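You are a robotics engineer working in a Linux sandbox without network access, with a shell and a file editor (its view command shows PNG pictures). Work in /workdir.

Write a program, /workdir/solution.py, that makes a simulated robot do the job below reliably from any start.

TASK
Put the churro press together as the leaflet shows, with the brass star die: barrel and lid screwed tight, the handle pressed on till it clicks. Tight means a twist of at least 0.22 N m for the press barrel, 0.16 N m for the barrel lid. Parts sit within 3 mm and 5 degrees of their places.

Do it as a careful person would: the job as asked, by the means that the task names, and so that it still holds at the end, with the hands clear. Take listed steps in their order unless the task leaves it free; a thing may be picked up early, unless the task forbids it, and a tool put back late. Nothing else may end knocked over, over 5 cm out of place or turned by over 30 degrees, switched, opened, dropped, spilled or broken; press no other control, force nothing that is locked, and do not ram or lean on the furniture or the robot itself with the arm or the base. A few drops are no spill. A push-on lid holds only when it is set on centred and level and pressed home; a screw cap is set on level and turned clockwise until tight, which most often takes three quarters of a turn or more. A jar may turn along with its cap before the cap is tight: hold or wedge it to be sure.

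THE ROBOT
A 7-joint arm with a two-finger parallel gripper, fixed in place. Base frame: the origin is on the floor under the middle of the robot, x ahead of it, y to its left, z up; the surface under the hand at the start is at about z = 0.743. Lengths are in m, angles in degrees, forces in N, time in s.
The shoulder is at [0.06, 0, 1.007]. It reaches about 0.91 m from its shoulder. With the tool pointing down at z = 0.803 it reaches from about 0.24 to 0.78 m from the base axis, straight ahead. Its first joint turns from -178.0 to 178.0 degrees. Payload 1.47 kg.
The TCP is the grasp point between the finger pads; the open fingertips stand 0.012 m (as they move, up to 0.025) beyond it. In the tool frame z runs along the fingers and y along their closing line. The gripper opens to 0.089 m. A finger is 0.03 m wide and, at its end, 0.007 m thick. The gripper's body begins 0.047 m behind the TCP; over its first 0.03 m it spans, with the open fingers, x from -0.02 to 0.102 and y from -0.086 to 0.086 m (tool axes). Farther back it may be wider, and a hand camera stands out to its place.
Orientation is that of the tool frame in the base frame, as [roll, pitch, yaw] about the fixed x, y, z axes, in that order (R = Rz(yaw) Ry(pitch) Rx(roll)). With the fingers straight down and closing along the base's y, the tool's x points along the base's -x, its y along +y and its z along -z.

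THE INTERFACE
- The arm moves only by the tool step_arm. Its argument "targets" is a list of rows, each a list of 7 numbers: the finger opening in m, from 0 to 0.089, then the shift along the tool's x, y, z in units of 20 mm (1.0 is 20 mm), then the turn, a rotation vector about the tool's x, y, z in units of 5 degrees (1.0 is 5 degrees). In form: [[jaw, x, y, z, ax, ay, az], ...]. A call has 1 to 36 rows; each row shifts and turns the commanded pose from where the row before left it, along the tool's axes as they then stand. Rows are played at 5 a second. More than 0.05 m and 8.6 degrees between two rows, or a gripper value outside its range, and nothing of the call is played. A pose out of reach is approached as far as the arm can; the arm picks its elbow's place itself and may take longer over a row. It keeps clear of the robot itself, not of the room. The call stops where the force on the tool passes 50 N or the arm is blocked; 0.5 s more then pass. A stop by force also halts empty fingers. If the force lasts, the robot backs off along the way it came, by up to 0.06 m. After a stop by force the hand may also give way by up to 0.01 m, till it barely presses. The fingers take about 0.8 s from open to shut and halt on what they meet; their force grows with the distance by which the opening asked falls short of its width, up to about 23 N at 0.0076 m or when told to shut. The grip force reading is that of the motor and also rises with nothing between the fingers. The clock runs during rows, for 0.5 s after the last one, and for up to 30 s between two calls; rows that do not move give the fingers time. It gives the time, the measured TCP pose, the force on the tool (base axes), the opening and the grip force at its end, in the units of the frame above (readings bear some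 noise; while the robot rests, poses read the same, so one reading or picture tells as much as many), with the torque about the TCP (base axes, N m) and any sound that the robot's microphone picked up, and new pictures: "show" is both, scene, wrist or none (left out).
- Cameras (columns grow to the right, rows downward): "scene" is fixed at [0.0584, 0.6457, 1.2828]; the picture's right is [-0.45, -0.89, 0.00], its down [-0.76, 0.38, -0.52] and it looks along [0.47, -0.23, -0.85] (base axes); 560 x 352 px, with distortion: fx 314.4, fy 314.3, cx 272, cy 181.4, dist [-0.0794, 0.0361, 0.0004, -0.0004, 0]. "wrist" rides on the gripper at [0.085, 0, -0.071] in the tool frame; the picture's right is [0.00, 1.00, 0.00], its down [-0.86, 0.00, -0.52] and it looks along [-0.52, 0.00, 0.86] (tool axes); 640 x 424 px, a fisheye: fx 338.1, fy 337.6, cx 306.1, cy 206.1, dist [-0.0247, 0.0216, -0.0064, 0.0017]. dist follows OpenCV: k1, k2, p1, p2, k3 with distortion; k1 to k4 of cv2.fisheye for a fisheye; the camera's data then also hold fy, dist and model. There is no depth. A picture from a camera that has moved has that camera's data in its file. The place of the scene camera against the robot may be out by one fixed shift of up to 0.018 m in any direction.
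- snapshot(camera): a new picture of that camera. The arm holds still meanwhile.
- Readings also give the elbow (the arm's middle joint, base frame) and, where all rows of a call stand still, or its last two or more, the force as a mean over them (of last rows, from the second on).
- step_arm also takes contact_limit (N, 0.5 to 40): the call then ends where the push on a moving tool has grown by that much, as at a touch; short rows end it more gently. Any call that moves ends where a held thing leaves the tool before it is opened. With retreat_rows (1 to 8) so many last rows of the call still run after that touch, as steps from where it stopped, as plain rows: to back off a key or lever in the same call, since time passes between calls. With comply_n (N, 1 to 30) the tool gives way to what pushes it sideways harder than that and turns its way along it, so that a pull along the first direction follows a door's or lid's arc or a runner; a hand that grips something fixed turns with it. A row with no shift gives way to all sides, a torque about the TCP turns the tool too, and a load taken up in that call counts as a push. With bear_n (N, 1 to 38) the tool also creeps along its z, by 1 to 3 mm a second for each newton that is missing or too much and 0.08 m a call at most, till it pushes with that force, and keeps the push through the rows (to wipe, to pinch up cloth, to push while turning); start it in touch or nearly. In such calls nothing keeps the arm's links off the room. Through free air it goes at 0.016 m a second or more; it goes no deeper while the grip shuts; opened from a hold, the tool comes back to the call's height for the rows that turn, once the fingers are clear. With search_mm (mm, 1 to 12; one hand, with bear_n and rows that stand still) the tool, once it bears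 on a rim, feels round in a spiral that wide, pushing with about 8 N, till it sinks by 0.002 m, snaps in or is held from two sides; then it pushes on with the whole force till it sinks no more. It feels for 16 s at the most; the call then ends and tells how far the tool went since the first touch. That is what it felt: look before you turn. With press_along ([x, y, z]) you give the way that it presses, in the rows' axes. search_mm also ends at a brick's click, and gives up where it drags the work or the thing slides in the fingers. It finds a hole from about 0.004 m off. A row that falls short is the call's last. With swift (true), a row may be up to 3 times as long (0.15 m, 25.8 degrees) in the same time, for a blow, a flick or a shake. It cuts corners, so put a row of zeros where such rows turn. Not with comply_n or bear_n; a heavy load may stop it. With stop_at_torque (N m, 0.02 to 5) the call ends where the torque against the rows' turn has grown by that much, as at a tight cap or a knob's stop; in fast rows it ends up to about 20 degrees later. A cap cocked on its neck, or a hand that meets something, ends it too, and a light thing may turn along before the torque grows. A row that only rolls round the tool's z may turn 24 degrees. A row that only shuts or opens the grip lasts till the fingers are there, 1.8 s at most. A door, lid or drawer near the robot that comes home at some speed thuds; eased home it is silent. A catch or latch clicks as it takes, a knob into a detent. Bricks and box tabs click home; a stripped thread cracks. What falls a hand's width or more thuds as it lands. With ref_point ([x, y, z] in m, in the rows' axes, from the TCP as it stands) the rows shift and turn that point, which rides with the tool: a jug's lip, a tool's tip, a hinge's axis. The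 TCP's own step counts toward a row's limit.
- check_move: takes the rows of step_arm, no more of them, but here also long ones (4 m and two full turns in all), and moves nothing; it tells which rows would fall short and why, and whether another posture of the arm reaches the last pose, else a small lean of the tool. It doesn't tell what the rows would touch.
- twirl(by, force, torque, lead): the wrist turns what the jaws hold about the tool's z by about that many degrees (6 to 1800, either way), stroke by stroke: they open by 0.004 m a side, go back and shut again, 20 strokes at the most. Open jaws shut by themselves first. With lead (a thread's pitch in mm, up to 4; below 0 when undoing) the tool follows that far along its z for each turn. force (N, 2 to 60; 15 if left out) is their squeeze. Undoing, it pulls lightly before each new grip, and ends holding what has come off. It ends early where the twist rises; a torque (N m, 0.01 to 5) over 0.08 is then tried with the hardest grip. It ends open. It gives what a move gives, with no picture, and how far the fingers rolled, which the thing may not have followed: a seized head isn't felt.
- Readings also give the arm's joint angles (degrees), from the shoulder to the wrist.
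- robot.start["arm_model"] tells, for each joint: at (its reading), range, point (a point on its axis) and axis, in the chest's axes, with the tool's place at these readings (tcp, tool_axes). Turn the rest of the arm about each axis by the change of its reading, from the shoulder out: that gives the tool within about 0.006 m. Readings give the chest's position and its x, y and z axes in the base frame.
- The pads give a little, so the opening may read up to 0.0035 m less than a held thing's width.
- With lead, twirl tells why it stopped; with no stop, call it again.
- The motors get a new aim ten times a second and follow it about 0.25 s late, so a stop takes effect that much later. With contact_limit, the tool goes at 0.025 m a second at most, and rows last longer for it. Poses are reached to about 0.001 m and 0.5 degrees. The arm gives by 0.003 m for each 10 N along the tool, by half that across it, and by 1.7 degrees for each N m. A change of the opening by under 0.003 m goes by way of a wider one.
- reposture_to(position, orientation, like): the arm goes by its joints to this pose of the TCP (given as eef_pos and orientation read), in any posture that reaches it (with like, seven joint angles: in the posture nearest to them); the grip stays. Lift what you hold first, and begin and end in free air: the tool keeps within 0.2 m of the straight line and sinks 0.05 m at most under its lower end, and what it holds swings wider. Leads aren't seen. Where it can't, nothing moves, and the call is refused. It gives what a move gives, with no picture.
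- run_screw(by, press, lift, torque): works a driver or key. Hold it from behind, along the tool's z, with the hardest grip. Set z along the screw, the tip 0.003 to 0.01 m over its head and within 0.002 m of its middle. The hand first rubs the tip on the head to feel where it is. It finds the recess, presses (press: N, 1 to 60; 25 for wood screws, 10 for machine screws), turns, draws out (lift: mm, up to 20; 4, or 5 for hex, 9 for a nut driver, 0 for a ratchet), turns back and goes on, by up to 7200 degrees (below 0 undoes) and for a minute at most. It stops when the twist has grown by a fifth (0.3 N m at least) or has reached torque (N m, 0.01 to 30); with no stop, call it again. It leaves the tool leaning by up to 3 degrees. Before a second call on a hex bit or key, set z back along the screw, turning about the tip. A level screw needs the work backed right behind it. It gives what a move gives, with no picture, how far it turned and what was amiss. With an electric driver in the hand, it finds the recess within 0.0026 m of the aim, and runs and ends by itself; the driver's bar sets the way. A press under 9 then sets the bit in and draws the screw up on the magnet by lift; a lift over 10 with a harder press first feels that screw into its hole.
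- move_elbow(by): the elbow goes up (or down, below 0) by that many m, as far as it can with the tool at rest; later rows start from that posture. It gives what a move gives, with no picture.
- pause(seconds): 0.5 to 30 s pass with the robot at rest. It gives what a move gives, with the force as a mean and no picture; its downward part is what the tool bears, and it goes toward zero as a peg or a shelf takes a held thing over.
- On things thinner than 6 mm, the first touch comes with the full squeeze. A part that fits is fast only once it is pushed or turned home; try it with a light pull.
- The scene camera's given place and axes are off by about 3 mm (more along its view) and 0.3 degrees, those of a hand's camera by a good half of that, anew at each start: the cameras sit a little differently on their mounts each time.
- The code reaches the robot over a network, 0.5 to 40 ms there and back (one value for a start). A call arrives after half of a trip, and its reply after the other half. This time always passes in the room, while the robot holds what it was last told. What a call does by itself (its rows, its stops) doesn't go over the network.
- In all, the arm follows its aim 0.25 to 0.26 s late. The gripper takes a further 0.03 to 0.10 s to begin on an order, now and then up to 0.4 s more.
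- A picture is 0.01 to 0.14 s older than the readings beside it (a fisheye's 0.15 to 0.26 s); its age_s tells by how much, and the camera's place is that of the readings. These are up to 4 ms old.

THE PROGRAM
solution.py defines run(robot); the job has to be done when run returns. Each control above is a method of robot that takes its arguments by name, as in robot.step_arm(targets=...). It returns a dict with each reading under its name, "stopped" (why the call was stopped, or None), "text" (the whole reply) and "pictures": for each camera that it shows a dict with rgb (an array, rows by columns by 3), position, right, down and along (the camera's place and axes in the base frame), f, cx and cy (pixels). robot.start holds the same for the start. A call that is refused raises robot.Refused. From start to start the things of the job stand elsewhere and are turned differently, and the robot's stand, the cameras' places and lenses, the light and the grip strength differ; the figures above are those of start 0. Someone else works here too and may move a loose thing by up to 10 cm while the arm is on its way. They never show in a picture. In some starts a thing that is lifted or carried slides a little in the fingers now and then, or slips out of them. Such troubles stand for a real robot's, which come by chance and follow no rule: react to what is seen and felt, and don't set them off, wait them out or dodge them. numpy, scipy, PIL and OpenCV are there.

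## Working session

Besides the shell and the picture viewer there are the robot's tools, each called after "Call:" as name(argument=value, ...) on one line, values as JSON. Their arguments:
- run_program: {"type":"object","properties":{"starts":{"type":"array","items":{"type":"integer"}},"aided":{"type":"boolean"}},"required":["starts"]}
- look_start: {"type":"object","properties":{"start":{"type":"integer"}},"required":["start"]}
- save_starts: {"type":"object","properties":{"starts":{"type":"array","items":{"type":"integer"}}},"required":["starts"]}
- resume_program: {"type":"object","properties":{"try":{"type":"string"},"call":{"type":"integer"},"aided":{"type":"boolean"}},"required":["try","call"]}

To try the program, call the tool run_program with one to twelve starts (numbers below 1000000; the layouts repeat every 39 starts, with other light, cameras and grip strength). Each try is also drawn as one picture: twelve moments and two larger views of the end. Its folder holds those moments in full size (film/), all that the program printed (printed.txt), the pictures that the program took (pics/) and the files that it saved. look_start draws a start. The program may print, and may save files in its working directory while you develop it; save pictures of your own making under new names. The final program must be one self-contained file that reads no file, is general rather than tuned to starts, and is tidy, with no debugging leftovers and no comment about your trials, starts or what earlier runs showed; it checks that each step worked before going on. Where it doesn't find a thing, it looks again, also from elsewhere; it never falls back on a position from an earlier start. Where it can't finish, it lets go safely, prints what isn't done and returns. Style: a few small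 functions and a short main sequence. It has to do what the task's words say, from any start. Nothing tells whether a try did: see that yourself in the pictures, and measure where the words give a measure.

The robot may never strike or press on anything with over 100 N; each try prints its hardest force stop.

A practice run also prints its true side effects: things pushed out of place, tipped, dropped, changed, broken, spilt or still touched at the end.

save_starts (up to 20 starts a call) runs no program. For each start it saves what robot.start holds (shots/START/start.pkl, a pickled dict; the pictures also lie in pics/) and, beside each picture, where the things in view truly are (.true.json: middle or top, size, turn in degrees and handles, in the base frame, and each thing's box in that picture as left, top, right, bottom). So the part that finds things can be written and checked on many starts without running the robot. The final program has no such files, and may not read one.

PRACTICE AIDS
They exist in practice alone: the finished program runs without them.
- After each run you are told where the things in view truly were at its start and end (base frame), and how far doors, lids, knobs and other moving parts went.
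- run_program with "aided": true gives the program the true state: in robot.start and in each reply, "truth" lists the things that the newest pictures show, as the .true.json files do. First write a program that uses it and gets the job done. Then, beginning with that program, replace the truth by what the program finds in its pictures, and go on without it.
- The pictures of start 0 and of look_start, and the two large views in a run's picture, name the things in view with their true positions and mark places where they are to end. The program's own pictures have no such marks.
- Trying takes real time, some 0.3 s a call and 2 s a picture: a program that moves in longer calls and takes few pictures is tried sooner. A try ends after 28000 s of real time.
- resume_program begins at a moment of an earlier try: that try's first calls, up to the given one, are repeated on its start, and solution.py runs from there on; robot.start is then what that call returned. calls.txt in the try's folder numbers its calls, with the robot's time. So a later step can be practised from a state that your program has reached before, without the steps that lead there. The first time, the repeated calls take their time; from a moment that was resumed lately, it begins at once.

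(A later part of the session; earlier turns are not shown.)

```bash
cd /workdir; sed -n 620,1130p solution.py
```

```text
def align(jacobian, offsets, weights, prior, spread, tries):
    """The change that lays most outline points on edges, sought from several first guesses."""
    change = np.random.default_rng(0).normal(size=(tries, 12)) * spread * (np.arange(tries) > 0)[:, None]
    stiffness = np.diag(1 / np.maximum(prior[1], 1e-7) ** 2)
    for blur in (4, 3, 2, 2, 1.4, 1.4, 1, 1, 0.7, 0.7) if tries > 1 else (1, 0.7, 0.7, 0.7):
        miss = offsets - (change @ jacobian.T)[..., None]
        fit = weights * np.exp(-0.5 * (miss / blur) ** 2)
        pick = fit.argmax(-1)[..., None]
        fit, miss = np.take_along_axis(fit, pick, -1)[..., 0], np.take_along_axis(miss, pick, -1)[..., 0]
        weighted = (fit[..., None] * jacobian).transpose(0, 2, 1) / (2 * blur) ** 2
        pull = weighted @ miss[..., None] - stiffness @ (prior[0] + change)[..., None]
        change = change + np.linalg.solve(weighted @ jacobian + stiffness, pull)[..., 0]
    score = fit.sum(1) - 2 * ((prior[0] + change) ** 2 @ np.diag(stiffness))
    return change[score.argmax()], fit[score.argmax()].mean()


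def fit_pose(views, solids, pose, spread, others=(), mount_spread=(0,) * 6, tries=48, axes=np.eye(3)):
    """Fits a body's outline to the views. spread: how far its place (m) and turn (degrees) may be off
    along each of the axes; others: things that may hide it. With mount_spread the camera's mount is
    corrected too. Gives the pose and the share of the outline that lies on edges."""
    spread, moved, quality = np.array([*spread, *mount_spread], float), np.zeros(12), 0.0
    for scale, count in ((1, tries), (0.3, tries // 4), (0.05, 1)):
        found = [edge_matches(view, solids, pose, scale * spread, axes, others) for view in views]
        jacobian, offsets, weights = (np.vstack(v) for v in zip(*found))
        if len(jacobian) < 12:
            return pose, 0.0
        change, quality = align(jacobian, offsets, weights, (moved, spread), scale * spread, max(count, 1))
        moved += change
        arm = pose.axis * np.mean([solid.centre[2] for solid in solids])
        spin = turn(axes @ change[3:6])
        pose = Pose(pose.p + arm + axes @ change[:3] - spin @ arm, spin @ pose.R)
        mount = views[0].mount
        mount.p, mount.R = mount.p + change[6:9], turn(change[9:]) @ mount.R
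    return pose, quality


# ---------------------------------------------------------------- finding things

MAT_HALF = 0.168, 0.26


def score(found):
    return found[1]


def grid(half, cell):
    x, y = (np.arange(-round(h / cell), round(h / cell) + 1) * cell for h in half)
    return np.dstack([*np.meshgrid(x, y), np.zeros((len(y), len(x)))])


def largest_patch(mask):
    labels, _ = ndimage.label(ndimage.binary_opening(mask, iterations=2))
    return labels == 1 + np.argmax(np.bincount(labels.ravel(), minlength=2)[1:])


def find_mat(pictures):
    """The mat's pose (x away from the robot) and the gains that give it its usual colour, or None."""
    points = grid((0.9, 1.0), 0.005) + TABLE * UP
    colours = np.array([sample(p['rgb'], project(p, camera_pose(p).local(points))) for p in pictures], float)
    r, g, b = np.moveaxis(colours, -1, 0)
    green = (g * g > 1.25 * r * b) & (g > 1.06 * r) & (g > 0.98 * b) & (g > 25)
    mat = largest_patch(green.any(0))
    if mat.sum() < 2000:
        return None
    (x, y), size, angle = cv2.minAreaRect(points[mat][:, :2].astype(np.float32))
    centre, yaw = np.array([x, y, TABLE]), angle + 90.0 * (size[0] > size[1])
    yaw += 180 * (level(yaw) @ (centre - SHOULDER) < 0)
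    return Pose(centre, turn(yaw * UP)), MAT_RGB / np.median(colours[green & mat], 0)


class Survey:
    """Several views from above, laid over each other in level layers over the mat.
    Given the views of an earlier time, it heeds only what has changed since."""
    CELL, STEP, HALF = 0.002, 0.004, (0.28, 0.46)

    def __init__(self, views, mat, earlier=()):
        self.views, self.mat, self.layers = views, mat, {}
        self.earlier = Survey(earlier, mat) if earlier else None
        self.points = grid(self.HALF, self.CELL)

    def off_mat(self, by):
        return (np.abs(self.points[..., :2]) > np.add(MAT_HALF, by)).any(-1)

    def flatten(self, view, z, *images):
        """Images of a view, laid on the level plane z over the mat."""
        coarse = view.pixels(self.mat.carry(self.points[::10, ::10] + z * UP))
        rows, columns = np.indices(self.points.shape[:2]) / 10
        pixels = sample(coarse.astype(np.float32), np.dstack([columns, rows]))
        return [sample(image, pixels) for image in images]

    def edges(self, index):
        """Edge directions (as doubled angles) on which the views agree in one layer."""
        if index not in self.layers:
            total = count = 0
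            for view in self.views:
                rgb, free = self.flatten(view, index * self.STEP, view.rgb, view.free)
                dx, dy = (cv2.Sobel(rgb, -1, *order, scale=1 / 8) for order in ((1, 0), (0, 1)))
                xx, xy, yy = (cv2.transform(v, np.ones((1, 3))) for v in (dx * dx, dx * dy, dy * dy))
                total, count = total + free * (xx - yy + 2j * xy) / (xx + yy + 8 ** 2), count + free
            known = self.earlier.edges(index) if self.earlier else 0
            self.layers[index] = (total / np.maximum(count, 2) - known).astype(np.complex64)
        return self.layers[index]

    def match(self, part, rest):
        """How well the part, lying as rest, fits the edges at each place on the mat."""
        points, tangents = outline(part.solids, rest.local(100 * UP), 0.006)
        points, tangents = rest.carry(points), tangents @ rest.R.T
        total = np.zeros(self.points.shape[:2], np.float32)
        for point, tangent in zip(points, tangents):
            layer = self.edges(round(point[2] / self.STEP))
            agree = (layer * np.complex64(-(tangent[0] - 1j * tangent[1]) ** 2)).real
            total += np.roll(agree, -np.round(point[1::-1] / self.CELL).astype(int), (0, 1))
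        return total / len(points)

    def candidates(self, part, ways):
        """Poses for the part, the best by edges and colour first."""
        found = []
        for way in ways:
            span = part.period if abs(way.axis[2]) > 0.99 else 360
            for yaw in np.arange(0, span or 1, 12):
                rest = Pose(way.p, turn(yaw * UP) @ way.R)
                match = self.match(part, rest)
                peaks = np.flatnonzero(match == cv2.dilate(match, np.ones((9, 9))))
                peaks = peaks[np.argsort(-match.flat[peaks])[:25]]
                poses = self.mat @ rest.shifted(self.points.reshape(-1, 3)[peaks])
                shares = colour_share(self.views, part, poses) + bool(self.earlier)
                found += [(Pose(p, poses.R), s) for p, s in zip(poses.p, match.flat[peaks] * shares)]
        return [pose for pose, _ in sorted(found, key=score, reverse=True)]

    def refine(self, part, guess, others):
        """The part's pose near a guess and how well it fits; not at all if it would lie within another thing."""
        spin = 5 if part.period or abs(guess.axis[2]) < 0.9 else 0
        pose, quality = fit_pose(self.views, part.solids, guess, (0.002, 0.002, 0.0015, 5, 5, spin), tries=24)
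        colour = colour_fit(self.views, part, pose)
        if self.earlier and quality:
            quality -= edge_fits(self.earlier.views, part, pose).sum() / len(edge_fits(self.views, part, pose))
            colour = (1 + colour) / 2
        return pose, quality * colour * (np.mean(nearest(others, pose.carry(wire(part.solids, 0.01))) < -0.001) < 0.1)

    def find(self, part, ways, others=(), look_alikes=()):
        """The part's likeliest pose, if it lies in one of these ways, and how well it fits."""
        tried, best = [], (None, 0.0)
        for guess in self.candidates(part, ways)[:30]:
            if any(np.linalg.norm(guess.p - wrong.p) < 0.025 for wrong in look_alikes):
                continue
            if len(tried) < 5 and best[1] < 0.45 and all(np.linalg.norm(guess.p - p) > 0.008 for p in tried):
                tried.append(guess.p)
                best = max(best, self.refine(part, guess, others), key=score)
        return best

    def find_fallen(self, part, others):
        """The same for a part that may lie any way up, on the mat or on the stand's plate."""
        return max((self.find(part, [way, way.shifted(PLATE_TOP * UP)], others) for way in part.rests + part.falls),
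                   key=score)

    def find_stand(self):
        """The same for the stand: first its red plate, then the way it faces."""
        red, green = (sum(self.flatten(view, PLATE_TOP, has_colour(view.rgb, colour) * view.free)[0]
                          for view in self.views) for colour in (RED, GREEN))
        plate = largest_patch((red > 1.5) & (green < 0.5) & ~self.off_mat(0.04))
        if plate.sum() < 1000:
            return None, 0.0
        (x, y), _, angle = cv2.minAreaRect(self.points[plate][:, :2].astype(np.float32))
        guesses = [self.mat @ Pose([x, y, 0] - R @ PLATE.centre * [1, 1, 0], R)
                   for R in turn(np.outer(angle + np.arange(0, 360, 90), UP))]
        return max((fit_pose(self.views, STAND.solids, guess, (0.004, 0.004, 0, 0, 0, 4)) for guess in guesses),
                   key=score)

    def clutter(self, things):
        """Distances from whatever else lies low on the table, in layers over the mat."""
        floor, taken = [], []
        for view in self.views:
            known = np.any([view.covered(part.solids, pose, 3) for part, pose in things], 0)
            green, grey = has_colour(view.rgb, GREEN), has_colour(view.rgb, GREY)
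            grey &= ndimage.grey_opening(green | grey | known, size=17)     # a narrow patch is a label, not the table
            floor.append(np.dstack([green, grey, ~known]).astype(np.float32) * view.free[..., None])
        for index in range(1, 10):
            seen = np.array([self.flatten(v, index * self.STEP, f)[0] > 0.5 for v, f in zip(self.views, floor)])
            bare = seen[..., 0] | seen[..., 1] & self.off_mat(-0.01)
            filled = ((seen[..., 2] & ~bare).sum(0) >= 2) & ~bare.any(0)
            taken.append(ndimage.binary_opening(filled, np.ones((2, 2))))
        taken = np.logical_and.accumulate(taken[:1] + taken)
        return ndimage.distance_transform_edt(~taken, (self.STEP, self.CELL, self.CELL))


# ---------------------------------------------------------------- planning

SLACK = 0.006           # gap between each open finger and the part
DISH_DROP = 0.078       # how far in front of the neck the dish is set down
NUDGE = 0.06            # how far a part is pushed that cannot be gripped where it lies
YAWS = np.arange(0, 360, 10.0)
TILTS = [(0, 0.0), (15, 6.0), (90, 25.0), (100, 30.0)]      # at which a part may be put down, with their costs


def hold(part, yaws, pitch=0.0, shift=0.0, depth=1.0, roll=0.0):
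    """Hand poses in the part's frame: turned by yaws, pitched about the closing line, slid along the pads."""
    R = turn(np.multiply.outer(yaws, UP)) @ turn([roll, 0, 0]) @ turn([0, pitch, 0]) @ np.diag([1.0, -1.0, -1.0])
    return Pose(part.grip * UP + R @ [shift, 0, depth * part.depth - fingertip(part.width)], R)


def holds(part, pitches, rolls=(0,)):
    """Ways to hold the part that keep the rest of it clear of the hand, with their costs, the plainest first."""
    ways = product(pitches, (0, -0.008, 0.008), (1, 0.6), rolls)
    points = wire(part.solids, 0.004)
    hand = fingers(part.width + 0.002, SLACK)[:6] + [Solid((-0.036, -0.056, -0.2), (0.112, 0.056, -0.044))]
    found = [(0.12 * min(abs(pitch), 70) + 300 * abs(shift) + 6 * (1 - depth),
              hold(part, part.yaws, pitch, shift, depth, roll)) for pitch, shift, depth, roll in ways]
    return sorted((way for way in found if distance(hand, way[1][0].local(points)).min() > 0), key=lambda f: f[0])


def leaning_hands(*slopes):
    """Tool axes turned all round, upright and leaning every way at these slopes."""
    leans = [-UP] + [unit(level(way) * slope - UP) for slope in slopes for way in np.arange(0, 360, 45.0)]
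    return np.vstack([hand_axes(YAWS[::3], np.tile(lean, (12, 1))) for lean in leans])


def ways_up(hand):
    """Shifts, for each metre of rise, by which to leave a pose: straight up, back along leaning fingers,
    or, where the arm does not reach over it, slanting to either side."""
    ways = [UP] + [hand.axis / hand.axis[2]] * int(-0.97 < hand.axis[2] < -0.3)
    if stretch(hand.shifted(0.12 * UP)) > 0.01:
        ways += list(UP + 0.7 * level(heading(hand.p - SHOULDER) + np.array([-105, 105])))
    return ways


class Bench:
    """What is known of the table: where the things are, and how near the hand comes to them."""

    def __init__(self):
        self.mat = self.stand = self.clutter = None
        self.loose, self.fitted, self.barred, self.dropped = {}, [], [], set()
        self.backgrounds = {}   # for each part: views of the table with that part blanked out
        self.held = None        # the part in the fingers and the hand's pose in its frame
        self.refuted = None     # the part that close views did not show where a survey had put it
        self.drawn = False      # the stand has been drawn nearer
        self.pressed = False    # the handle has been pressed home
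        self.entry = 0.0        # the dish is slid in from this far aside of the stand's front

    def seat(self, part, height=None):
        return self.stand.shifted((part.seat if height is None else height) * UP)

    def press(self):
        return [(STAND, self.stand)] + [(part, self.seat(part)) for part in self.fitted]

    def things(self, but=None):
        return [thing for thing in self.press() + list(self.loose.items()) if thing[0] is not but]

    def todo(self):
        return [part for part in PARTS if part not in self.fitted]

    def lose(self, part):
        self.loose.pop(part, None)
        self.dropped.add(part)

    def at_press(self, pose):
        return np.linalg.norm((pose.p - self.stand.p)[:2]) < 0.04

    def offset(self, part):
        """Where a part is from its place in the press, in the stand's axes; far off unless it is upright."""
        if part not in self.loose or angle_between(self.loose[part].axis, UP) > 4:
            return np.ones(3)
        return self.seat(part).local(self.loose[part].p)

    def seated(self, part):
        x, y, z = self.offset(part)
        if np.hypot(x, y) > (0.0021 if part is DISH else 0.003) or not -0.003 < z < 0.0018:
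            return False
        return part is not HANDLE or (self.pressed and abs(self.loose[part].R[:, 0] @ self.stand.R[:, 1]) < 0.05)

    def landed(self, part):
        """True if the part is on the press, ready to be screwed, pressed or slid home."""
        x, y, z = self.offset(part)
        if part is DISH:
            return abs(x) < 0.012 - y and np.hypot(x, y) < DISH_DROP + 0.012 and abs(z) < 0.003
        highest = part.mouth if part is HANDLE else part.landing
        return np.hypot(x, y) < 0.003 and -0.003 < z < highest - part.seat + 0.0018

    def shortfall(self, points, margins, but):
        """For each row of points: by how many mm they come too near to things; going into them counts more.
        The leaflet is taken to lean right behind the mat, which is doubtful where a part has strayed there."""
        local = self.mat.local(points)
        x, z = local[..., 0], local[..., 2]
        leaflet = np.maximum((MAT_HALF[0] + 0.025 - x) * 0.81 + z * 0.59, z - 0.265)
        strays = [pose.p for pose in self.loose.values() if self.mat.local(pose.p)[0] > MAT_HALF[0]]
        doubt = sum(np.linalg.norm(points - stray, axis=-1) < 0.08 for stray in strays)
        cells = np.round([z / Survey.STEP, *((local[..., k] + Survey.HALF[k]) / Survey.CELL for k in (1, 0))])
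        inside = [np.clip(c, 0, n - 1).astype(int) for c, n in zip(cells, self.clutter.shape)]
        clutter = self.clutter[tuple(inside)] + np.maximum(cells[0] - inside[0], 0) * Survey.STEP
        total = 0
        for weight, gap, margin in ((1, nearest(self.things(but), points), margins), (1, clutter, margins),
                                    (np.where(doubt, 0.02, 0.5), leaflet, margins), (1, z + 0.0005, margins - 0.004)):
            short = weight * sum(rate * (limit - gap).clip(0)
                                 for rate, limit in ((1, margin), (3, np.minimum(margin, 0.001)), (15, -0.0015)))
            total = total + 1000 * (short.max(-1) + 5 * short.mean(-1))
        return total

    def crowding(self, hands, width, but=None, slack=SLACK, load=(), spare=0.0):
        """Cost of each hand pose by nearness to things and strain on the arm.
        load: points that it carries; spare: more room to keep."""
        links = fingers(width, slack)
        groups = [(wire(links[:2], 0.011), 0.004), (wire(links[2:], 0.02), 0.007), (wire(HAND_BODY, 0.03), 0.012),
                  (np.reshape(load, (-1, 3)), 0.008)]
        wrists, forearms, _ = posture(hands)
        arms = [(wrists - along * forearms)[:, None] + np.vstack([ring(0.045, -0.03, 5), -0.06 * UP])
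                for along in (0, 0.08, 0.16)]
        points = np.hstack([hands.carry(np.vstack([g[0] for g in groups])), *arms])
        margins = np.concatenate([np.full(len(points), margin) for points, margin in groups] + [[0.025] * 18])
        strain = 0.4 * cramp(hands) + 1000 * (stretch(hands) - 0.01).clip(0)
        return self.shortfall(points, margins + np.reshape(spare, (-1, 1)), but) + strain

    def cost(self, hands, *sizes, **options):
        """The crowding of poses to stop in; infinite out of reach, and higher where a try has failed."""
        costs, good = np.full(len(hands.p), np.inf), reachable(hands)
        if good.any():
            costs[good] = self.crowding(hands[good], *sizes, **options)
        for bad in self.barred:
            alike = (np.abs(hands.R[..., 1] @ bad.R[:, 1]) > 0.93) & (hands.axis @ bad.axis > 0.97)
            costs += 25 * (alike & (np.linalg.norm(hands.p - bad.p, axis=1) < 0.05))
        return costs

    def spot(self, part):
        """Where the part is set down."""
        ahead = self.stand.R @ level(self.entry - 90) * DISH_DROP * (part is DISH)
        return self.seat(part, part.landing).shifted(ahead)

    def placings(self, part, grip, width):
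        """Poses for the part on that spot, and their costs with this grip."""
        poses = self.spot(part) @ Pose(np.zeros((len(part.yaws), 3)), turn(np.outer(part.yaws, UP)))
        return poses, sum(self.cost((poses @ grip).shifted(rise * UP), width, part)
                          for rise in (part.give, part.mouth - part.landing + 0.008))

    def free_spots(self, part):
        """The best few free patches of the mat for the part, with their costs."""
        spots = self.mat.carry(grid(np.subtract(MAT_HALF, 0.05), 0.02).reshape(-1, 3))
        costs = self.shortfall(spots[:, None] + np.vstack([ring(0.03, 0.04), ring(0.03, 0.02), ring(0.015, 0.02, 6)]),
                               0.02, part)
        costs += 100 * (0.2 - np.linalg.norm(spots - self.stand.p, axis=1)).clip(0)
        costs += 30 * np.abs(np.linalg.norm((spots - SHOULDER)[:, :2], axis=1) - 0.44)
        best = []
        for index in np.argsort(costs):
            if len(best) < 6 and all(np.linalg.norm(spots[index] - spots[other]) > 0.05 for other in best):
                best.append(index)
        return spots[best], costs[best] - costs.min()

    def standings(self, part, grip, width, patches):
        """Poses that stand the part on a patch, or lay it on its side for another grip, and their costs."""
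        hinge = np.array([0.0, 1.0, 0.0]) if part.period else grip.R[:, 1]
        tilts = [(tilt, cost) for tilt, cost in TILTS if tilt % 90 == 0 or not part.period]
        ways = [(spot, turn(yaw * UP) @ turn(side * tilt * hinge), spot_cost + cost)
                for (spot, spot_cost), (tilt, cost), yaw in product(zip(*patches), tilts, YAWS[::3])
                for side in ((1, -1) if tilt else (1,))]
        spots, R, costs = (np.array(v) for v in zip(*ways))
        points = wire(part.solids, 0.014)
        poses = Pose(spots - R[..., 2] * part.height / 2, R)
        poses = poses.shifted((TABLE - poses.carry(points)[..., 2].min(1, keepdims=True)) * UP)
        costs += 10 * np.sum(poses.axis * level(heading(spots - SHOULDER)), -1).clip(0)
        return poses, costs + self.leaning_cost((poses @ grip).shifted(0.002 * UP), width, part)

    def leaning_cost(self, hands, width, but):
        """The cost of poses that work on the mat, where the hand cannot lean far."""
        leans = angle_between(hands.axis, -UP)
        costs = np.full(len(leans), np.inf)
        costs[leans < 70] = 0.03 * leans[leans < 70] + self.cost(hands[leans < 70], width, but)
        return costs

    def plan_place(self, part, grip, hand):
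        poses, costs = self.placings(part, grip, part.width)
        if costs.min() > 60:
            raise Trouble(f'the {part.name} cannot be put on as it is held')
        return poses[np.argmin(costs + 0.05 * angle_between((poses @ grip).R[..., 0], hand.R[:, 0]))]

    def best_grip(self, part, width, ways, ends, hand):
        """Of the ways to hold it, the grip (hand in the part's frame) that best suits picking and putting down."""
        best, best_cost = None, np.inf
        for cost, grips in ways:
            if cost >= best_cost:
                break
            hands = self.loose[part] @ grips
            cost = cost + self.leaning_cost(hands, width, part)
            if cost.min() >= best_cost:
                continue
            cost += ends(part, grips[0], width)[1].min() + 0.004 * angle_between(hands.R[..., 0], hand.R[:, 0])
            for clear in (backed(hands, 0.035), hands.shifted(0.02 * UP)):
                cost[cost < best_cost] += 0.5 * self.cost(clear[cost < best_cost], width, part)
            if cost.min() < best_cost:
                best, best_cost = grips[cost.argmin()], cost.min()
        return best, best_cost

    def plan_grasp(self, part, hand):
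        """A grip (or None), the part's width there, and whether that takes it to the press or only stands it up."""
        grip, cost = self.best_grip(part, part.width, holds(part, np.arange(-67.5, 68, 7.5)), self.placings, hand)
        plan = grip, part.width, True
        if cost > 30:
            width, height = part.regrip or (part.width, part.grip)
            if part is BARREL and self.loose[part].axis[2] < -0.5:
                height = part.height - part.grip
            ways = holds(replace(part, width=width, grip=height, depth=min(part.depth, 0.007)),
                         np.arange(-180, 180, 7.5), (0, 90) if part.period else (0,))
            standings = partial(self.standings, patches=self.free_spots(part))
            other, detour = self.best_grip(part, width, ways, standings, hand)
            if detour + 15 < cost:
                plan = other, width, False
        return plan

    def plan_nudge(self, part):
        """The shut hand before and after a push that moves the part toward a free patch of the mat, or None."""
        body, R = self.loose[part].carry(wire(part.solids, 0.006)), leaning_hands(0.35, 0.7, 1.05, 1.5)
        middle, spots = np.append(body[:, :2].mean(0), body[:, 2].min() + 0.004), self.free_spots(part)[0]
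        tips = fingertip(0.0) * R[..., 2]
        tips[:, 2] = Pose(np.zeros(3), R).carry(wire(fingers(0.0)[:2], 0.01))[..., 2].min(1)
        best, best_cost = None, 90.0
        for way, gap in product(level(YAWS[::3]), (0.012, 0.024, 0.036, 0.048)):
            ahead, aside = (body - middle) @ way, (body - middle) @ np.cross(UP, way)
            starts = Pose(middle + (ahead[np.abs(aside) < 0.02].min() - gap) * way - tips, R)
            ends = starts.shifted((gap / 2 + NUDGE) * way)
            before, after = (np.linalg.norm(spots - middle - by * way, axis=1).min() for by in (0, NUDGE))
            path = body + 0.006 * UP + np.outer([0.3, 0.6, 1], NUDGE * way)[:, None]
            cost = 400 * (NUDGE + after - before) + self.shortfall(path, 0.005, part).max() + 150 * gap
            cost = cost + 0.1 * angle_between(R[..., 2], -UP)
            for hands, but, spare in ((starts, None, 0), (ends, part, 0), (starts.shifted(0.03 * UP), None, 0.004)):
                cost[cost < best_cost] += self.cost(hands[cost < best_cost], 0.0, but, 0.0, spare=spare)
            if cost.min() < best_cost:
                best, best_cost = (starts[cost.argmin()], ends[cost.argmin()]), cost.min()
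        return best

    def plan_push(self, start, bound=np.inf):
        """The cost of pushing the dish from start to its place with the shut hand, and the hand before and after."""
        tips, way = wire(fingers(0.0)[:2], 0.004), unit((self.stand.p - start) * [1, 1, 0])
        sides, yaws = map(np.ravel, np.meshgrid(np.arange(-90, 91, 15), np.arange(0, 360, 15)))
        best = bound, None, None
        for lean in range(20, 63, 6):
            along = level(heading(way) + sides) * np.sin(np.radians(lean)) - UP * np.cos(np.radians(lean))
            R = hand_axes(heading(way) + yaws, along)
            points = Pose(np.zeros(3), R).carry(tips)
            low = points[..., 2].min(1)
            lead = np.where(points[..., 2] < low[:, None] + 0.012, points @ way, -1)
            weights = np.exp((lead - lead.max(1, keepdims=True)) / 0.0005)
            weights /= weights.sum(1, keepdims=True)
            touch = (points * weights[..., None]).sum(1)
            breadth = np.sqrt((((points - touch[:, None]) @ np.cross(UP, way)) ** 2 * weights).sum(1))
            touch[:, 2] = low
            ends = Pose(self.seat(DISH).p - DISH.width / 2 * way + 0.003 * UP - touch, R)
            starts = ends.shifted((start - self.stand.p) * [1, 1, 0] - 0.006 * way)
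            cost = 0.15 * lean + 0.01 * np.abs(sides) + 1000 * (0.004 - breadth).clip(0)
            for hands in (ends, starts):
                cost[cost < best[0]] += self.cost(hands[cost < best[0]], 0.0, DISH, 0.0)
            if cost.min() < best[0]:
                best = cost.min(), starts[cost.argmin()], ends[cost.argmin()]
        return best

    def plan_entry(self):
        """Chooses the side from which the dish is slid in, as near the front as the arm can manage."""
        best, best_cost = 0.0, np.inf
        for self.entry in (0.0, 20.0, -20.0, 38.0, -38.0):
            detour = 0.2 * abs(self.entry)
            if detour + 6 < best_cost:
                cost, start, _ = self.plan_push(self.spot(DISH).p, best_cost - detour)
                best, best_cost = (self.entry, cost + detour) if start else (best, best_cost)
        self.entry = best

    def load(self):
        """The part in the fingers and its outline in the tool frame."""
        part, grip = self.held or (None, None)
        return part, grip.inverse().carry(wire(part.solids, 0.014)) if part else ()

    def plan_route(self, arm, goal):
        """Poses that lead to the goal over or round whatever stands between, or None."""
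        (part, load), ends, span = self.load(), (arm.pose, goal), (goal.p - arm.pose.p) * [1, 1, 0]
        lowest = max(arm.pose.p[2], goal.p[2], (TABLE + 0.18) * (not part and np.linalg.norm(span) > 0.1))
        ways = product(np.arange(0, 0.31, 0.03), (0, 0.1, -0.1, 0.18, -0.18), *map(ways_up, ends))
        allowed = self.crowding(stack(ends), arm.width, part, 0.0, load)
        best, best_cost = None, np.inf
        for rise, detour, *up in sorted(ways, key=lambda way: way[0] + abs(way[1])):
            if 60 * (rise + abs(detour)) >= best_cost:
                break
            via = [end.shifted((lowest + rise - end.p[2]) * way) for end, way in zip(ends, up)]
            if detour:
                via.insert(1, Pose((via[0].p + via[1].p) / 2 + span / 4 + detour * unit(np.cross(UP, span)), goal.R))
            route = [*map(within_reach, via), goal]
            hands = stack(arm.path(route, 0.02, 12))
            far = np.array([np.linalg.norm(hands.p - end.p, axis=1) for end in ends])
            costs = self.crowding(hands, arm.width, part, 0.0, load, np.minimum(far.min(0) / 4, 0.015))
            worst = (costs - (allowed[:, None] * (far < 0.06)).max(0)).max()
            if worst < 18 and worst + 60 * (rise + abs(detour)) < best_cost:
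                best, best_cost = route, worst + 60 * (rise + abs(detour))
        return best

    def plan_hover(self, hand):
        """A pose over the one that sets the held part down, from which to see both it and the press."""
        (part, load), rises = self.load(), np.array([0.03, 0.018, 0.008])
        hands = hand.shifted(np.outer(part.mouth - part.landing + rises, UP))
        hands = Pose(hands.p, np.array([hand.R] * 3))
        return hands[np.argmin(self.cost(hands, part.width, part, 0.0, load) - 200 * rises)]

    def plan_rest(self, arm):
        """A pose of the hand that puts the held part down on the mat."""
        part, grip = self.held
        poses, costs = self.standings(part, grip, arm.width, self.free_spots(part))
        costs += 10 * np.linalg.norm(poses.p - arm.pose.p, axis=1)
        return (poses @ grip)[np.argmin(costs + 0.01 * angle_between((poses @ grip).R[..., 0], arm.pose.R[:, 0]))]

    def plan_look(self, arm, target, views):
        """A free pose of the open hand that shows a point well, from another side than the views do."""
        R, best, best_cost = leaning_hands(0.35, 0.7), arm.pose, np.inf
        for aside, back in ((0, 0.07), (0, 0.11), (0.05, 0.11), (0.05, 0.16), (0.08, 0.24)):
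            hands = Pose(target + R @ [aside, 0, -back], R)
            sights = unit((hands @ arm.mount).p - target)
            cost = 60 * back + 0.05 * angle_between(hands.axis, -UP) + 0.15 * abs(angle_between(sights, UP) - 35)
            cost += 0.01 * turn_between(arm.pose.R, R)
```

```bash
cd /workdir; sed -n 1130,1677p solution.py
```

```text
            cost += 0.01 * turn_between(arm.pose.R, R)
            for view in views:
                cost += 0.25 * (55 - angle_between(sights, unit(view.camera.p - target))).clip(0)
            rays = target + sights[:, None] * np.linspace(0.04, 0.2, 17)[:, None]
            cost += 3 * (nearest(self.things(), rays) < 0.004).sum(1)
            for some in np.array_split(np.argsort(cost), 8):
                if cost[some[0]] < best_cost:
                    total = cost[some] + self.cost(hands[some], OPEN, slack=0.0, spare=0.015)
                    if total.min() < best_cost:
                        best, best_cost = hands[some[total.argmin()]], total.min()
        return best

    def plan_shift(self):
        """A pose close by for the stand, if work on it would be at the arm's limit where it is, or None."""
        def strain(stands):
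            neck = stands.p - SHOULDER
            aside = np.abs(wrap(heading(-stands.R[..., 1]) - heading(neck)))
            limit = np.interp(aside, [0, 40, 90], [0.58, 0.62, 0.665])
            return 1000 * (np.hypot(neck[..., 0], neck[..., 1]) - limit).clip(0)

        if strain(self.stand) < 3:
            return None
        ways = heading(SHOULDER - self.stand.p) + np.arange(-60, 61, 12)
        ways, lengths, turns = map(np.ravel, np.meshgrid(ways, np.arange(0.008, 0.041, 0.008), [0, -10, 10, -20, 20]))
        middles = self.stand.carry(PLATE.centre[None] * [1, 1, 0]) + level(ways) * lengths[:, None]
        R = turn(np.outer(turns, UP)) @ self.stand.R
        stands = Pose(middles - R @ (PLATE.centre * [1, 1, 0]), R)
        rim = wire([PLATE], 0.008)
        costs = 2 * self.shortfall(stands.carry(rim[rim[:, 2] > 0.005]), 0.005, STAND)
        return stands[np.argmin(costs + strain(stands) + 50 * lengths + 0.15 * np.abs(turns))]


# ---------------------------------------------------------------- looking about

def travel(arm, bench, goal):
    """Takes the hand to the goal, gently at the end; if there is no way, bars the goal and gives False."""
    arm.lift_elbow()
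    route = bench.plan_route(arm, goal)
    if not (route and arm.can_follow(route)):
        bench.barred.append(goal)
        return False
    last = route[-2].p - goal.p
    near = goal.shifted(unit(last) * min(np.linalg.norm(last), 0.05))
    arm.go(*route[:-1], near, step=[0.015] + [0.03] * (len(route) - 2) + [0.02])
    arm.go(goal, step=0.005, contact_limit=12)
    return True


def set_jaw(arm, bench, width):
    """Sets the opening of the empty fingers, drawing back first if they would meet something."""
    if width != arm.jaw:
        backs, (low, high) = np.arange(0, 0.09, 0.02), sorted((width, arm.width))
        hands = stack([backed(arm.pose, back) for back in backs])
        best = np.argmin(bench.crowding(hands, low, slack=(high - low) / 2) + 150 * backs)
        if best:
            arm.go(within_reach(hands[best]), step=0.015)
        arm.grip(width)


def rise(arm):
    """Draws the hand back along its fingers, then up over everything on the table."""
    arm.lift_elbow()
    if arm.pose.p[2] < TABLE + 0.25:
        arm.move(within_reach(backed(arm.pose, 0.08)), step=0.005, contact_limit=15)
        arm.move(within_reach(arm.pose.shifted(0.02 * UP)), step=0.005, contact_limit=15)
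    if arm.stopped and 'force' in arm.stopped and arm.pose.p[2] < TABLE + 0.25:
        raise Trouble('the hand is caught on something')
    arm.move(within_reach(arm.pose.shifted(max(TABLE + 0.34 - arm.pose.p[2], 0) * UP)), step=0.025)


def locate_mat(arm):
    """Finds the mat in the first pictures, else in pictures from all round."""
    found = find_mat(arm.robot.start['pictures'].values())
    for bearing in (0, 50, -50):
        if not found:
            arm.go(Pose(0.3 * level(bearing) + 1.15 * UP, hand_axes(bearing, unit(level(bearing) - UP))))
            found = find_mat([arm.look().picture])
    if not found:
        raise Trouble('the work mat is not in sight')
    return found[0]


def survey(arm, mat, attempt):
    """Five views of the mat from above, which also set the colours; each attempt takes them from other places."""
    rise(arm)
    arm.unwind()
    arm.jaw, views, out = 0.0, [], mat.R[:, 0]
    middle = mat.p + (0.44 + 0.03 * (attempt % 2)) * UP + 0.04 * min(attempt, 1) * level(137.0 * attempt)
    for ahead, aside, lean in ((-0.07, 0.15, 0.3), (0.07, 0.15, 0.55), (0, 0, 0.45),
                               (-0.07, -0.15, 0.3), (0.07, -0.15, 0.55)):
        R = hand_axes(heading(out), unit(lean * out - UP))
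        arm.go(within_reach(Pose(middle + mat.R @ [ahead, aside, 0] - R @ arm.mount.p, R)))
        views.append(arm.look())
    mat, arm.gain = find_mat([view.picture for view in views]) or (mat, arm.gain)
    return Survey([View(view.picture, view.hand, arm.mount, arm.width, arm.gain) for view in views], mat)


def take_stock(arm, bench, attempt):
    """Finds the stand, the parts that are not on it yet, and whatever else lies about."""
    found = survey(arm, bench.mat, attempt)
    stand, quality = found.find_stand()
    if quality < 0.17:
        raise Trouble('the stand is not in sight')
    known = bench.loose
    bench.loose = {part: stand @ bench.stand.inverse() @ pose for part, pose in known.items() if bench.at_press(pose)}
    bench.mat, bench.stand = found.mat, stand
    round_die, quality = found.find(ROUND_DIE, ROUND_DIE.rests, bench.things())
    look_alikes = [round_die] if quality > ROUND_DIE.least else []
    for part in sorted(bench.todo(), key=lambda part: part in bench.dropped):
        pose = bench.loose.get(part) or find_part(found, bench, part, known.get(part), look_alikes)
        if pose or (part in bench.dropped and part is bench.todo()[0]):
            bench.loose[part] = pose or bench.seat(part)
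    bench.clutter, bench.refuted = found.clutter(bench.things()), None
    return found.views


def find_part(found, bench, part, last, look_alikes):
    """A part's pose in a survey, or None: where it was last, by what has changed since, or as it is laid out.
    What close views have refuted, and yet has not gone, is some other thing. The barrel's ends look alike,
    so it is taken to point as it last did."""
    others = bench.things()
    if part is bench.refuted and part not in bench.dropped and found.refine(part, last, others)[1] > 0.15:
        look_alikes = look_alikes + [last]
        del bench.backgrounds[part]
    if part in bench.backgrounds:
        changes = Survey(found.views, found.mat, bench.backgrounds[part])
        pose, quality = changes.refine(part, last, others) if last else (None, 0.0)
        if quality < 0.4:
            fallen = changes.find_fallen(part, others)
            if fallen[1] > max(quality + 0.04, 0.2):
                bench.dropped.add(part)
                pose, quality = fallen
        if quality > 0.2:
            return upended(part, pose) if part is BARREL and last and pose.axis @ last.axis < -0.5 else pose
    if part not in bench.dropped:
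        pose, quality = found.find(part, part.rests, others, look_alikes)
        if quality > part.least:
            bench.backgrounds[part] = [view.without(part, pose) for view in found.views]
            return pose
    return None


def look_at(arm, bench, target, count):
    """Views of a point from so many sides."""
    set_jaw(arm, bench, OPEN)
    views = []
    for _ in range(count + 4):
        if travel(arm, bench, bench.plan_look(arm, target, views)):
            views.append(arm.look())
            watch_tall(views[-1], bench)
        if len(views) == count:
            return views
    raise Trouble('there is no way to a good view')


def watch_tall(view, bench):
    """Makes sure that the tall parts in plain view still stand where they were, lest the hand run into one."""
    for part, pose in bench.loose.items():
        if part.height * pose.axis[2] > 0.1 and not bench.at_press(pose):
            points = pose.carry(wire(part.solids, 0.015))
            rays = points[:, None] + (view.camera.p - points)[:, None] * np.linspace(0.05, 0.9, 30)[:, None]
            shown = sample(view.free, view.pixels(points)[None])[0] * (nearest(bench.things(part), rays).min(1) > 0)
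            if shown.mean() > 0.7 and locate([view], bench, part, pose)[1] < 0.1:
                raise Trouble(f'the {part.name} is not where it was')


def calibrate(arm, bench, views):
    """Corrects the camera's place on the hand by fitting the stand to views from all sides."""
    views, before = look_at(arm, bench, bench.stand.p + 0.06 * UP, 3) + views, replace(arm.mount)
    stand, _ = fit_pose(views, STAND.solids, bench.stand, (0.002, 0.002, 0.0002, 0, 0, 1),
                        mount_spread=(0.002, 0.002, 0.002, 0.15, 0.15, 0.15))
    if min(agreement([view], STAND, stand) for view in views) < 0.25:
        arm.mount = before
        raise Trouble('the stand is not where it was')
    bench.stand, arm.calibrated = stand, True


def refit(views, part, guess, spread, others=(), axes=np.eye(3)):
    """The part's pose near a guess, or farther off if that fits badly, and how well the views agree with it."""
    best = guess, 0.0
    for scale in (1, 3, 7):
        if best[1] < 0.45:
            pose, quality = fit_pose(views, part.solids, guess, np.multiply(spread, scale), others, axes=axes)
            best = max(best, (pose, quality / (1 + 0.05 * scale)), key=score)
    shares = [agreement([view], part, best[0], others) for view in views]
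    return best[0], min(max(shares), 1.5 * shares[-1])


def locate(views, bench, part, guess):
    """The same for a part that rests somewhere; one that seems nearly upright is taken to be so."""
    spin, others = 4 if part.period or abs(guess.axis[2]) < 0.9 else 0, bench.things(part)
    pose, quality = refit(views, part, guess, (0.0025, 0.0025, 0.002, 4, 4, spin), others)
    if angle_between(pose.axis, UP) < part.wobble + 4.5 * bench.at_press(pose):
        upright = Pose(pose.p + (pose.axis - UP) * part.height / 2, swing(pose.axis, UP) @ pose.R)
        pose, _ = fit_pose(views, part.solids, upright, (0.0005, 0.0005, 0.0005, 0, 0, spin / 4), others, tries=4)
    if bench.at_press(pose):
        return pose, quality * (part.colour in (GREY, STEEL, WHITE) or colour_share(views, part, pose)[0] > 0.25)
    return pose, quality * np.sqrt(colour_fit(views[-1:], part, pose))


def hub_fit(view, pose):
    """How well the handle's hub shows as it should: grey where its steel mirrors the room and not the mat,
    and with a dark hole at the socket's end alone."""
    def colours(points):
        return sample(view.rgb, view.pixels(pose.carry(points))[None])[0]

    sight, normals = unit(view.camera.p - pose.p - 0.01 * pose.axis), HUB_NORMALS @ pose.R.T
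    facing, socket_facing = (normals @ sight).clip(0), -pose.axis @ sight
    grey = np.where(has_colour(colours(HUB_POINTS), GREY), facing, -facing)[2 * facing * normals[:, 2] > sight[2] + 0.1]
    middle, rim = (np.median(colours(ring(radius, HUB_TOP * (socket_facing < 0)))) + 1 for radius in (0.002, 0.008))
    hole = np.clip(np.log(rim / middle) / 0.4 - 0.25, 0, 1)
    return grey.sum() + 40 * socket_facing * (hole - 0.2 * (socket_facing > 0))


def which_way_up(views, bench, part, pose):
    """Of the poses of a fallen part that look alike from afar, the one that close views bear out best."""
    def evidence(twin):
        total = np.sum(edge_fits(views, part, twin, bench.things(part)) - 0.22)
        total += sum(hub_fit(view, twin) for view in views if part is HANDLE)
        return total

    middle, rolls = part.height / 2 * UP, turn(np.outer(np.arange(0, 360, 360 / part.twins), [1, 0, 0]))
    return max((locate(views, bench, part, pose @ Pose(middle - R @ middle, R))[0] for R in rolls), key=evidence)


def find_press(views, bench, others=()):
    """Corrects the press's pose from the views, though not far on a weak fit; False if they do not show it there."""
    pose, quality = refit(views, with_parts(STAND, bench.fitted), bench.stand, (0.001, 0.001, 0, 0, 0, 1), others)
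    if quality > (0.25 if np.linalg.norm(pose.p - bench.stand.p) < 0.0025 else 0.42):
        bench.stand = pose
    return quality > 0.25 and np.linalg.norm(pose.p - bench.stand.p) < 0.01


def locate_press(views, bench, others=()):
    if not find_press(views, bench, others):
        bench.barred.append(views[-1].hand)
        raise Trouble('the press is not where it was')


def inspect(arm, bench, part):
    """Looks from two sides how a part that was let go sits on the press."""
    views = look_at(arm, bench, bench.loose[part].p + part.height * UP * (bench.loose[part].axis[2] > 0), 2)
    locate_press(views, bench, [(part, bench.loose[part])])
    pose, quality = locate(views, bench, part, bench.loose[part])
    if quality < 0.2:
        bench.barred.append(views[-1].hand)
        bench.lose(part)
        raise Trouble(f'the {part.name} is not where it was let go')
    bench.loose[part] = pose


# ---------------------------------------------------------------- handling

def close_on(arm, bench, hand, width):
    """Goes in along the fingers and grips; if that fails, comes out again, bars the pose and gives False."""
    arm.settle(backed(hand, 0.035))
    outside = arm.pose
    if not arm.feel(0.034 * hand.axis):
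        arm.settle(hand)
    if (hand.p - arm.pose.p) @ hand.axis < 0.0025:
        arm.grip(0.0)
        if -0.004 < arm.width - width < 0.002:
            return True
    arm.grip(width + 2 * SLACK)
    arm.go(outside, step=0.01)
    bench.barred.append(hand)
    return False


def take_hold(arm, bench, hand, width):
    set_jaw(arm, bench, width + 2 * SLACK)
    return travel(arm, bench, backed(hand, 0.035)) and close_on(arm, bench, hand, width)


def let_go(arm, bench):
    bench.held = None
    arm.grip(arm.width + 2 * SLACK)
    arm.go(backed(arm.pose, 0.035), step=0.01)


def free_hand(arm, bench):
    """Puts a part that is still in the fingers down on the mat, or notes that it has slipped out."""
    if bench.held:
        part, grip = bench.held
        with suppress(Trouble, arm.robot.Refused):
            any(arm.holding and travel(arm, bench, bench.plan_rest(arm).shifted(0.02 * UP)) for _ in range(3))
        if arm.holding:
            arm.feel((TABLE - arm.pose.p[2] - 0.02) * UP)
        bench.loose[part], bench.held = arm.pose @ grip.inverse(), None
        if not arm.holding:
            bench.lose(part)
    if arm.holding:
        let_go(arm, bench)


def draw_nearer(arm, bench):
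    """Slides the stand a little toward the robot, by its neck, where the arm's reach calls for that."""
    goal = None if bench.drawn else bench.plan_shift()
    if goal is None:
        return
    yaws = heading(bench.stand.local(goal.p)) + np.array([90.0, -90.0])
    grips = hold(NECK, yaws)
    grip = grips[np.argmin(sum(bench.cost(stand @ grips, NECK.width, STAND) for stand in (bench.stand, goal)))]
    if take_hold(arm, bench, bench.stand @ grip, NECK.width):
        bench.drawn = True
        arm.move(goal @ grip, step=0.003, twist=1.5, contact_limit=30)
        bench.stand = Pose(arm.pose.p * [1, 1, 0] + TABLE * UP, goal.R)
        let_go(arm, bench)
        locate_press(look_at(arm, bench, bench.stand.p + 0.06 * UP, 2), bench)


def relocate(views, bench, part):
    pose, quality = locate(views, bench, part, bench.loose[part])
    if quality < (0.15 if part in bench.dropped else 0.75 * part.least):
        bench.refuted = part
        raise Trouble(f'the {part.name} is not where it was')
    bench.loose[part] = pose


def study(arm, bench, part):
    """Finds a loose part's pose in close views; it takes more of them if the part may lie any way up."""
    pose, unsure = bench.loose[part], part.twins > 1 and part in bench.dropped
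    views = look_at(arm, bench, pose.p + pose.axis * part.grip, 4 if unsure else 2)
    relocate(views[:2], bench, part)
    if unsure:
        bench.loose[part] = which_way_up(views, bench, part, bench.loose[part])
    return views


def nudge(arm, bench, part):
    """Pushes a part that cannot be gripped where it lies a little way, with the shut fingers."""
    set_jaw(arm, bench, 0.0)
    for _ in range(3):
        plan = bench.plan_nudge(part)
        if plan and travel(arm, bench, plan[0].shifted(0.03 * UP)):
            bench.barred.append(plan[0])
            if not arm.feel(plan[0].p - arm.pose.p):
                arm.feel(plan[1].p - plan[0].p, 6.0)
                bench.lose(part)
            arm.feel(0.03 * UP, 15.0)
            return


def fetch(arm, bench, part):
    """Looks at the part closely and picks it up; True if that grip will do for the press."""
    if part not in bench.loose:
        raise Trouble(f'the {part.name} is not in sight')
    if any(other.height > 0.1 for other in bench.loose):
        look_at(arm, bench, bench.loose[part].p + 0.11 * UP, 1)
    for _ in range(4):
        views = study(arm, bench, part)
        grip, width, direct = bench.plan_grasp(part, arm.pose)
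        if not grip:
            break
        set_jaw(arm, bench, width + 2 * SLACK)
        if travel(arm, bench, backed(bench.loose[part] @ grip, 0.035)):
            relocate(views + [arm.look()], bench, part)
            if close_on(arm, bench, bench.loose[part] @ grip, width):
                bench.held = part, bench.loose[part].inverse() @ arm.pose
                if not arm.feel(0.03 * UP, 15.0, 0.008):
                    return direct
                if arm.holding:
                    bench.barred.append(arm.pose)
                    let_go(arm, bench)
                raise Trouble(f'the {part.name} did not come up with the hand')
    nudge(arm, bench, part)
    raise Trouble(f'the {part.name} could not be picked up where it lay')


def check_grip(view, part, grip):
    """The grip as the view shows it, for a part may slide in the fingers."""
    spread = 0.0015, 0.0003, 0.002, 0.7, 3, 3 if part.period else 0
    pose, quality = refit([view], part, view.hand @ grip.inverse(), spread, axes=view.hand.R)
    if quality < 0.2:
        raise Trouble(f'the {part.name} does not sit in the fingers as it should')
    return pose.inverse() @ view.hand


def take_aim(arm, bench):
    """From over the press, sees how the held part sits and where the press is; from aside if the hand hides it."""
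    (part, grip), view = bench.held, arm.look()
    bench.held = _, grip = part, check_grip(view, part, grip)
    if not find_press([view], bench, [(part, view.hand @ grip.inverse())]):
        sides = stack([view.hand.shifted(0.03 * UP + aside * view.hand.R[:, 1]) for aside in (0.07, -0.07)])
        travel(arm, bench, sides[np.argmin(bench.cost(sides, arm.width, part, 0.0, bench.load()[1]))])
        locate_press([arm.look()], bench, [(part, arm.pose @ grip.inverse())])
        if not travel(arm, bench, view.hand):
            raise Trouble('there is no way back to the press')
    return grip


def lower(arm, part, grip, place):
    """Lowers the held part from over the press to its place, feeling round if it sticks; True if it got there."""
    def over():
        return (arm.pose @ grip.inverse()).p[2] - place.p[2]

    def there():
        return over() <= part.give or (part is HANDLE and bool(arm.sounds))

    start = part.mouth - part.landing + 0.005
    arm.settle((place @ grip).shifted(start * UP), grip.inverse().p)
    arm.sounds = []
    arm.feel(-(start + 0.002) * UP)
    if not there():
        arm.still(3, bear_n=5, search_mm=3, press_along=(-UP @ arm.pose.R).tolist())
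    if not there():
        arm.feel(-(over() + 0.002) * UP)
    if part is HANDLE and there() and not arm.sounds:
        arm.feel(-0.01 * UP, 14.0)
    return there()


def put_on(arm, bench):
    """Carries the held part to the press, sets it in its place and lets go."""
    part, grip = bench.held
    for attempt in range(5):
        if not travel(arm, bench, bench.plan_hover(bench.plan_place(part, grip, arm.pose) @ grip)):
            continue
        grip = take_aim(arm, bench)
        place = bench.plan_place(part, grip, arm.pose)
        aim = place.shifted(0.0007 * (attempt > 1) * level(120.0 * attempt))
        if turn_between((place @ grip).R, arm.pose.R) < 8 and lower(arm, part, grip, aim):
            bench.loose[part], bench.pressed = place, bench.pressed or part is HANDLE
            let_go(arm, bench)
            return inspect(arm, bench, part)
    raise Trouble(f'the {part.name} would not go in')


def test_twist(arm, torque):
    """Grips and turns on slowly; True once the thread resists with that torque."""
    rest = arm.twist(6)
    arm.grip(0.0)
    for _ in range(24):
        arm.go(Pose(arm.pose.p, turn(-0.7 * UP) @ arm.pose.R))
        twist = arm.twist(4) - rest if arm.torque[2] - rest > 0.78 * torque else 0.0
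        if twist > torque:
            return True
    return False


def screw(arm, bench, part):
    """Turns a part that sits on its thread clockwise until it is tight; slipping fingers settle for less margin."""
    for share in (0.9, 0.85, 0.8, 0.77):
        hands = bench.seat(part, min(bench.loose[part].p[2] - TABLE, part.landing)) @ hold(part, YAWS)
        hand = hands[np.argmin(bench.cost(hands, part.width, part) + 0.1 * np.abs(posture(hands)[2] + 80))]
        if take_hold(arm, bench, hand, part.width):
            arm.twirl(by=360 * THREAD_LENGTH / THREAD_PITCH + 200, force=20, torque=part.torque,
                      lead=1000 * THREAD_PITCH)
            idle = not arm.stopped and bench.offset(part)[2] < THREAD_LENGTH / 2
            tight = arm.stopped and test_twist(arm, share * part.torque)
            bench.loose[part] = bench.seat(part)
            let_go(arm, bench)
            inspect(arm, bench, part)
            if tight:
                return
            if idle and part is BARREL:
                bench.loose[part] = upended(part, bench.loose[part])
                bench.dropped.add(part)
                raise Trouble('the barrel spins freely, so its other end has to go on the neck')
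    raise Trouble(f'the {part.name} did not come tight')


def straighten(arm, bench):
    """Turns the handle, where it sits on the rod, along the bridge and presses it home."""
    grips = hold(HANDLE, HANDLE.yaws)
    grip = grips[np.argmin(bench.cost(bench.loose[HANDLE] @ grips, HANDLE.width, HANDLE))]
    if take_hold(arm, bench, bench.loose[HANDLE] @ grip, HANDLE.width):
        place = bench.plan_place(HANDLE, grip, arm.pose)
        arm.go(Pose(arm.pose.p, (place @ grip).R), twist=3)
        arm.feel(-0.006 * UP, 14.0)
        bench.loose[HANDLE], bench.pressed = place, True
        let_go(arm, bench)
        inspect(arm, bench, HANDLE)


def slide_in(arm, bench):
    """Pushes the dish along the stand's plate toward the pins under the die; from afar, not quite all the way."""
    set_jaw(arm, bench, 0.0)
    for _ in range(4):
        _, start, end = bench.plan_push(bench.loose[DISH].p)
        if start and travel(arm, bench, backed(start, 0.03)):
            break
    else:
        raise Trouble('there is no way to push the drip dish in')
    way, short = unit(end.p - start.p), 0.016 if np.linalg.norm(end.p - start.p) > 0.045 else 0.004
    arm.settle(backed(start, 0.03))
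    if not arm.feel(0.029 * start.axis):
        arm.settle(start)
        if not arm.feel(end.p - start.p - short * way) and short < 0.01:
            arm.feel(0.007 * way, 3.0, 0.001)
        bench.loose[DISH] = bench.seat(DISH).shifted(min((arm.pose.p - end.p) @ way, 0) * way)
    arm.go(start, backed(start, 0.03), step=0.012)
    inspect(arm, bench, DISH)


def assemble(arm, bench, part):
    """One step of the leaflet, taken up wherever the part is now."""
    if part in bench.loose and bench.at_press(bench.loose[part]):
        inspect(arm, bench, part)
    if not bench.landed(part):
        if part is DISH:
            bench.plan_entry()
        if not fetch(arm, bench, part):
            raise Trouble(f'the {part.name} has to be put down for another grip')
        put_on(arm, bench)
    if bench.landed(part) and part.torque:
        screw(arm, bench, part)
    for _ in range(5):
        if part in (HANDLE, DISH) and bench.landed(part) and not bench.seated(part):
            (slide_in if part is DISH else straighten)(arm, bench)
    if not bench.seated(part):
        raise Trouble(f'the {part.name} does not sit right')
    bench.fitted.append(part)
    del bench.loose[part]
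    if part is DISH:
        bench.fitted.remove(HANDLE)
        bench.loose[HANDLE] = bench.seat(HANDLE)


def work(arm, bench, attempt):
    """Takes stock of the table, then follows the leaflet from the first step that is not done."""
    free_hand(arm, bench)
    bench.mat = bench.mat or locate_mat(arm)
    views = take_stock(arm, bench, attempt)
    if not arm.calibrated:
        calibrate(arm, bench, views)
    if not bench.fitted:
        draw_nearer(arm, bench)
    while bench.todo():
        assemble(arm, bench, bench.todo()[0])


def run(robot):
    arm, bench = Arm(robot), Bench()
    for attempt in range(ATTEMPTS):
        try:
            work(arm, bench, attempt)
            break
        except (Trouble, robot.Refused) as trouble:
            print('Setback:', trouble)
        if arm.time > PATIENCE:
            break
    with suppress(Trouble, robot.Refused):
        free_hand(arm, bench)
    with suppress(Trouble, robot.Refused):
        rise(arm)
    left = ', '.join(part.name for part in bench.todo())
    print(f'Not done, still to be fitted: {left}.' if left else 'The churro press is put together.')
```

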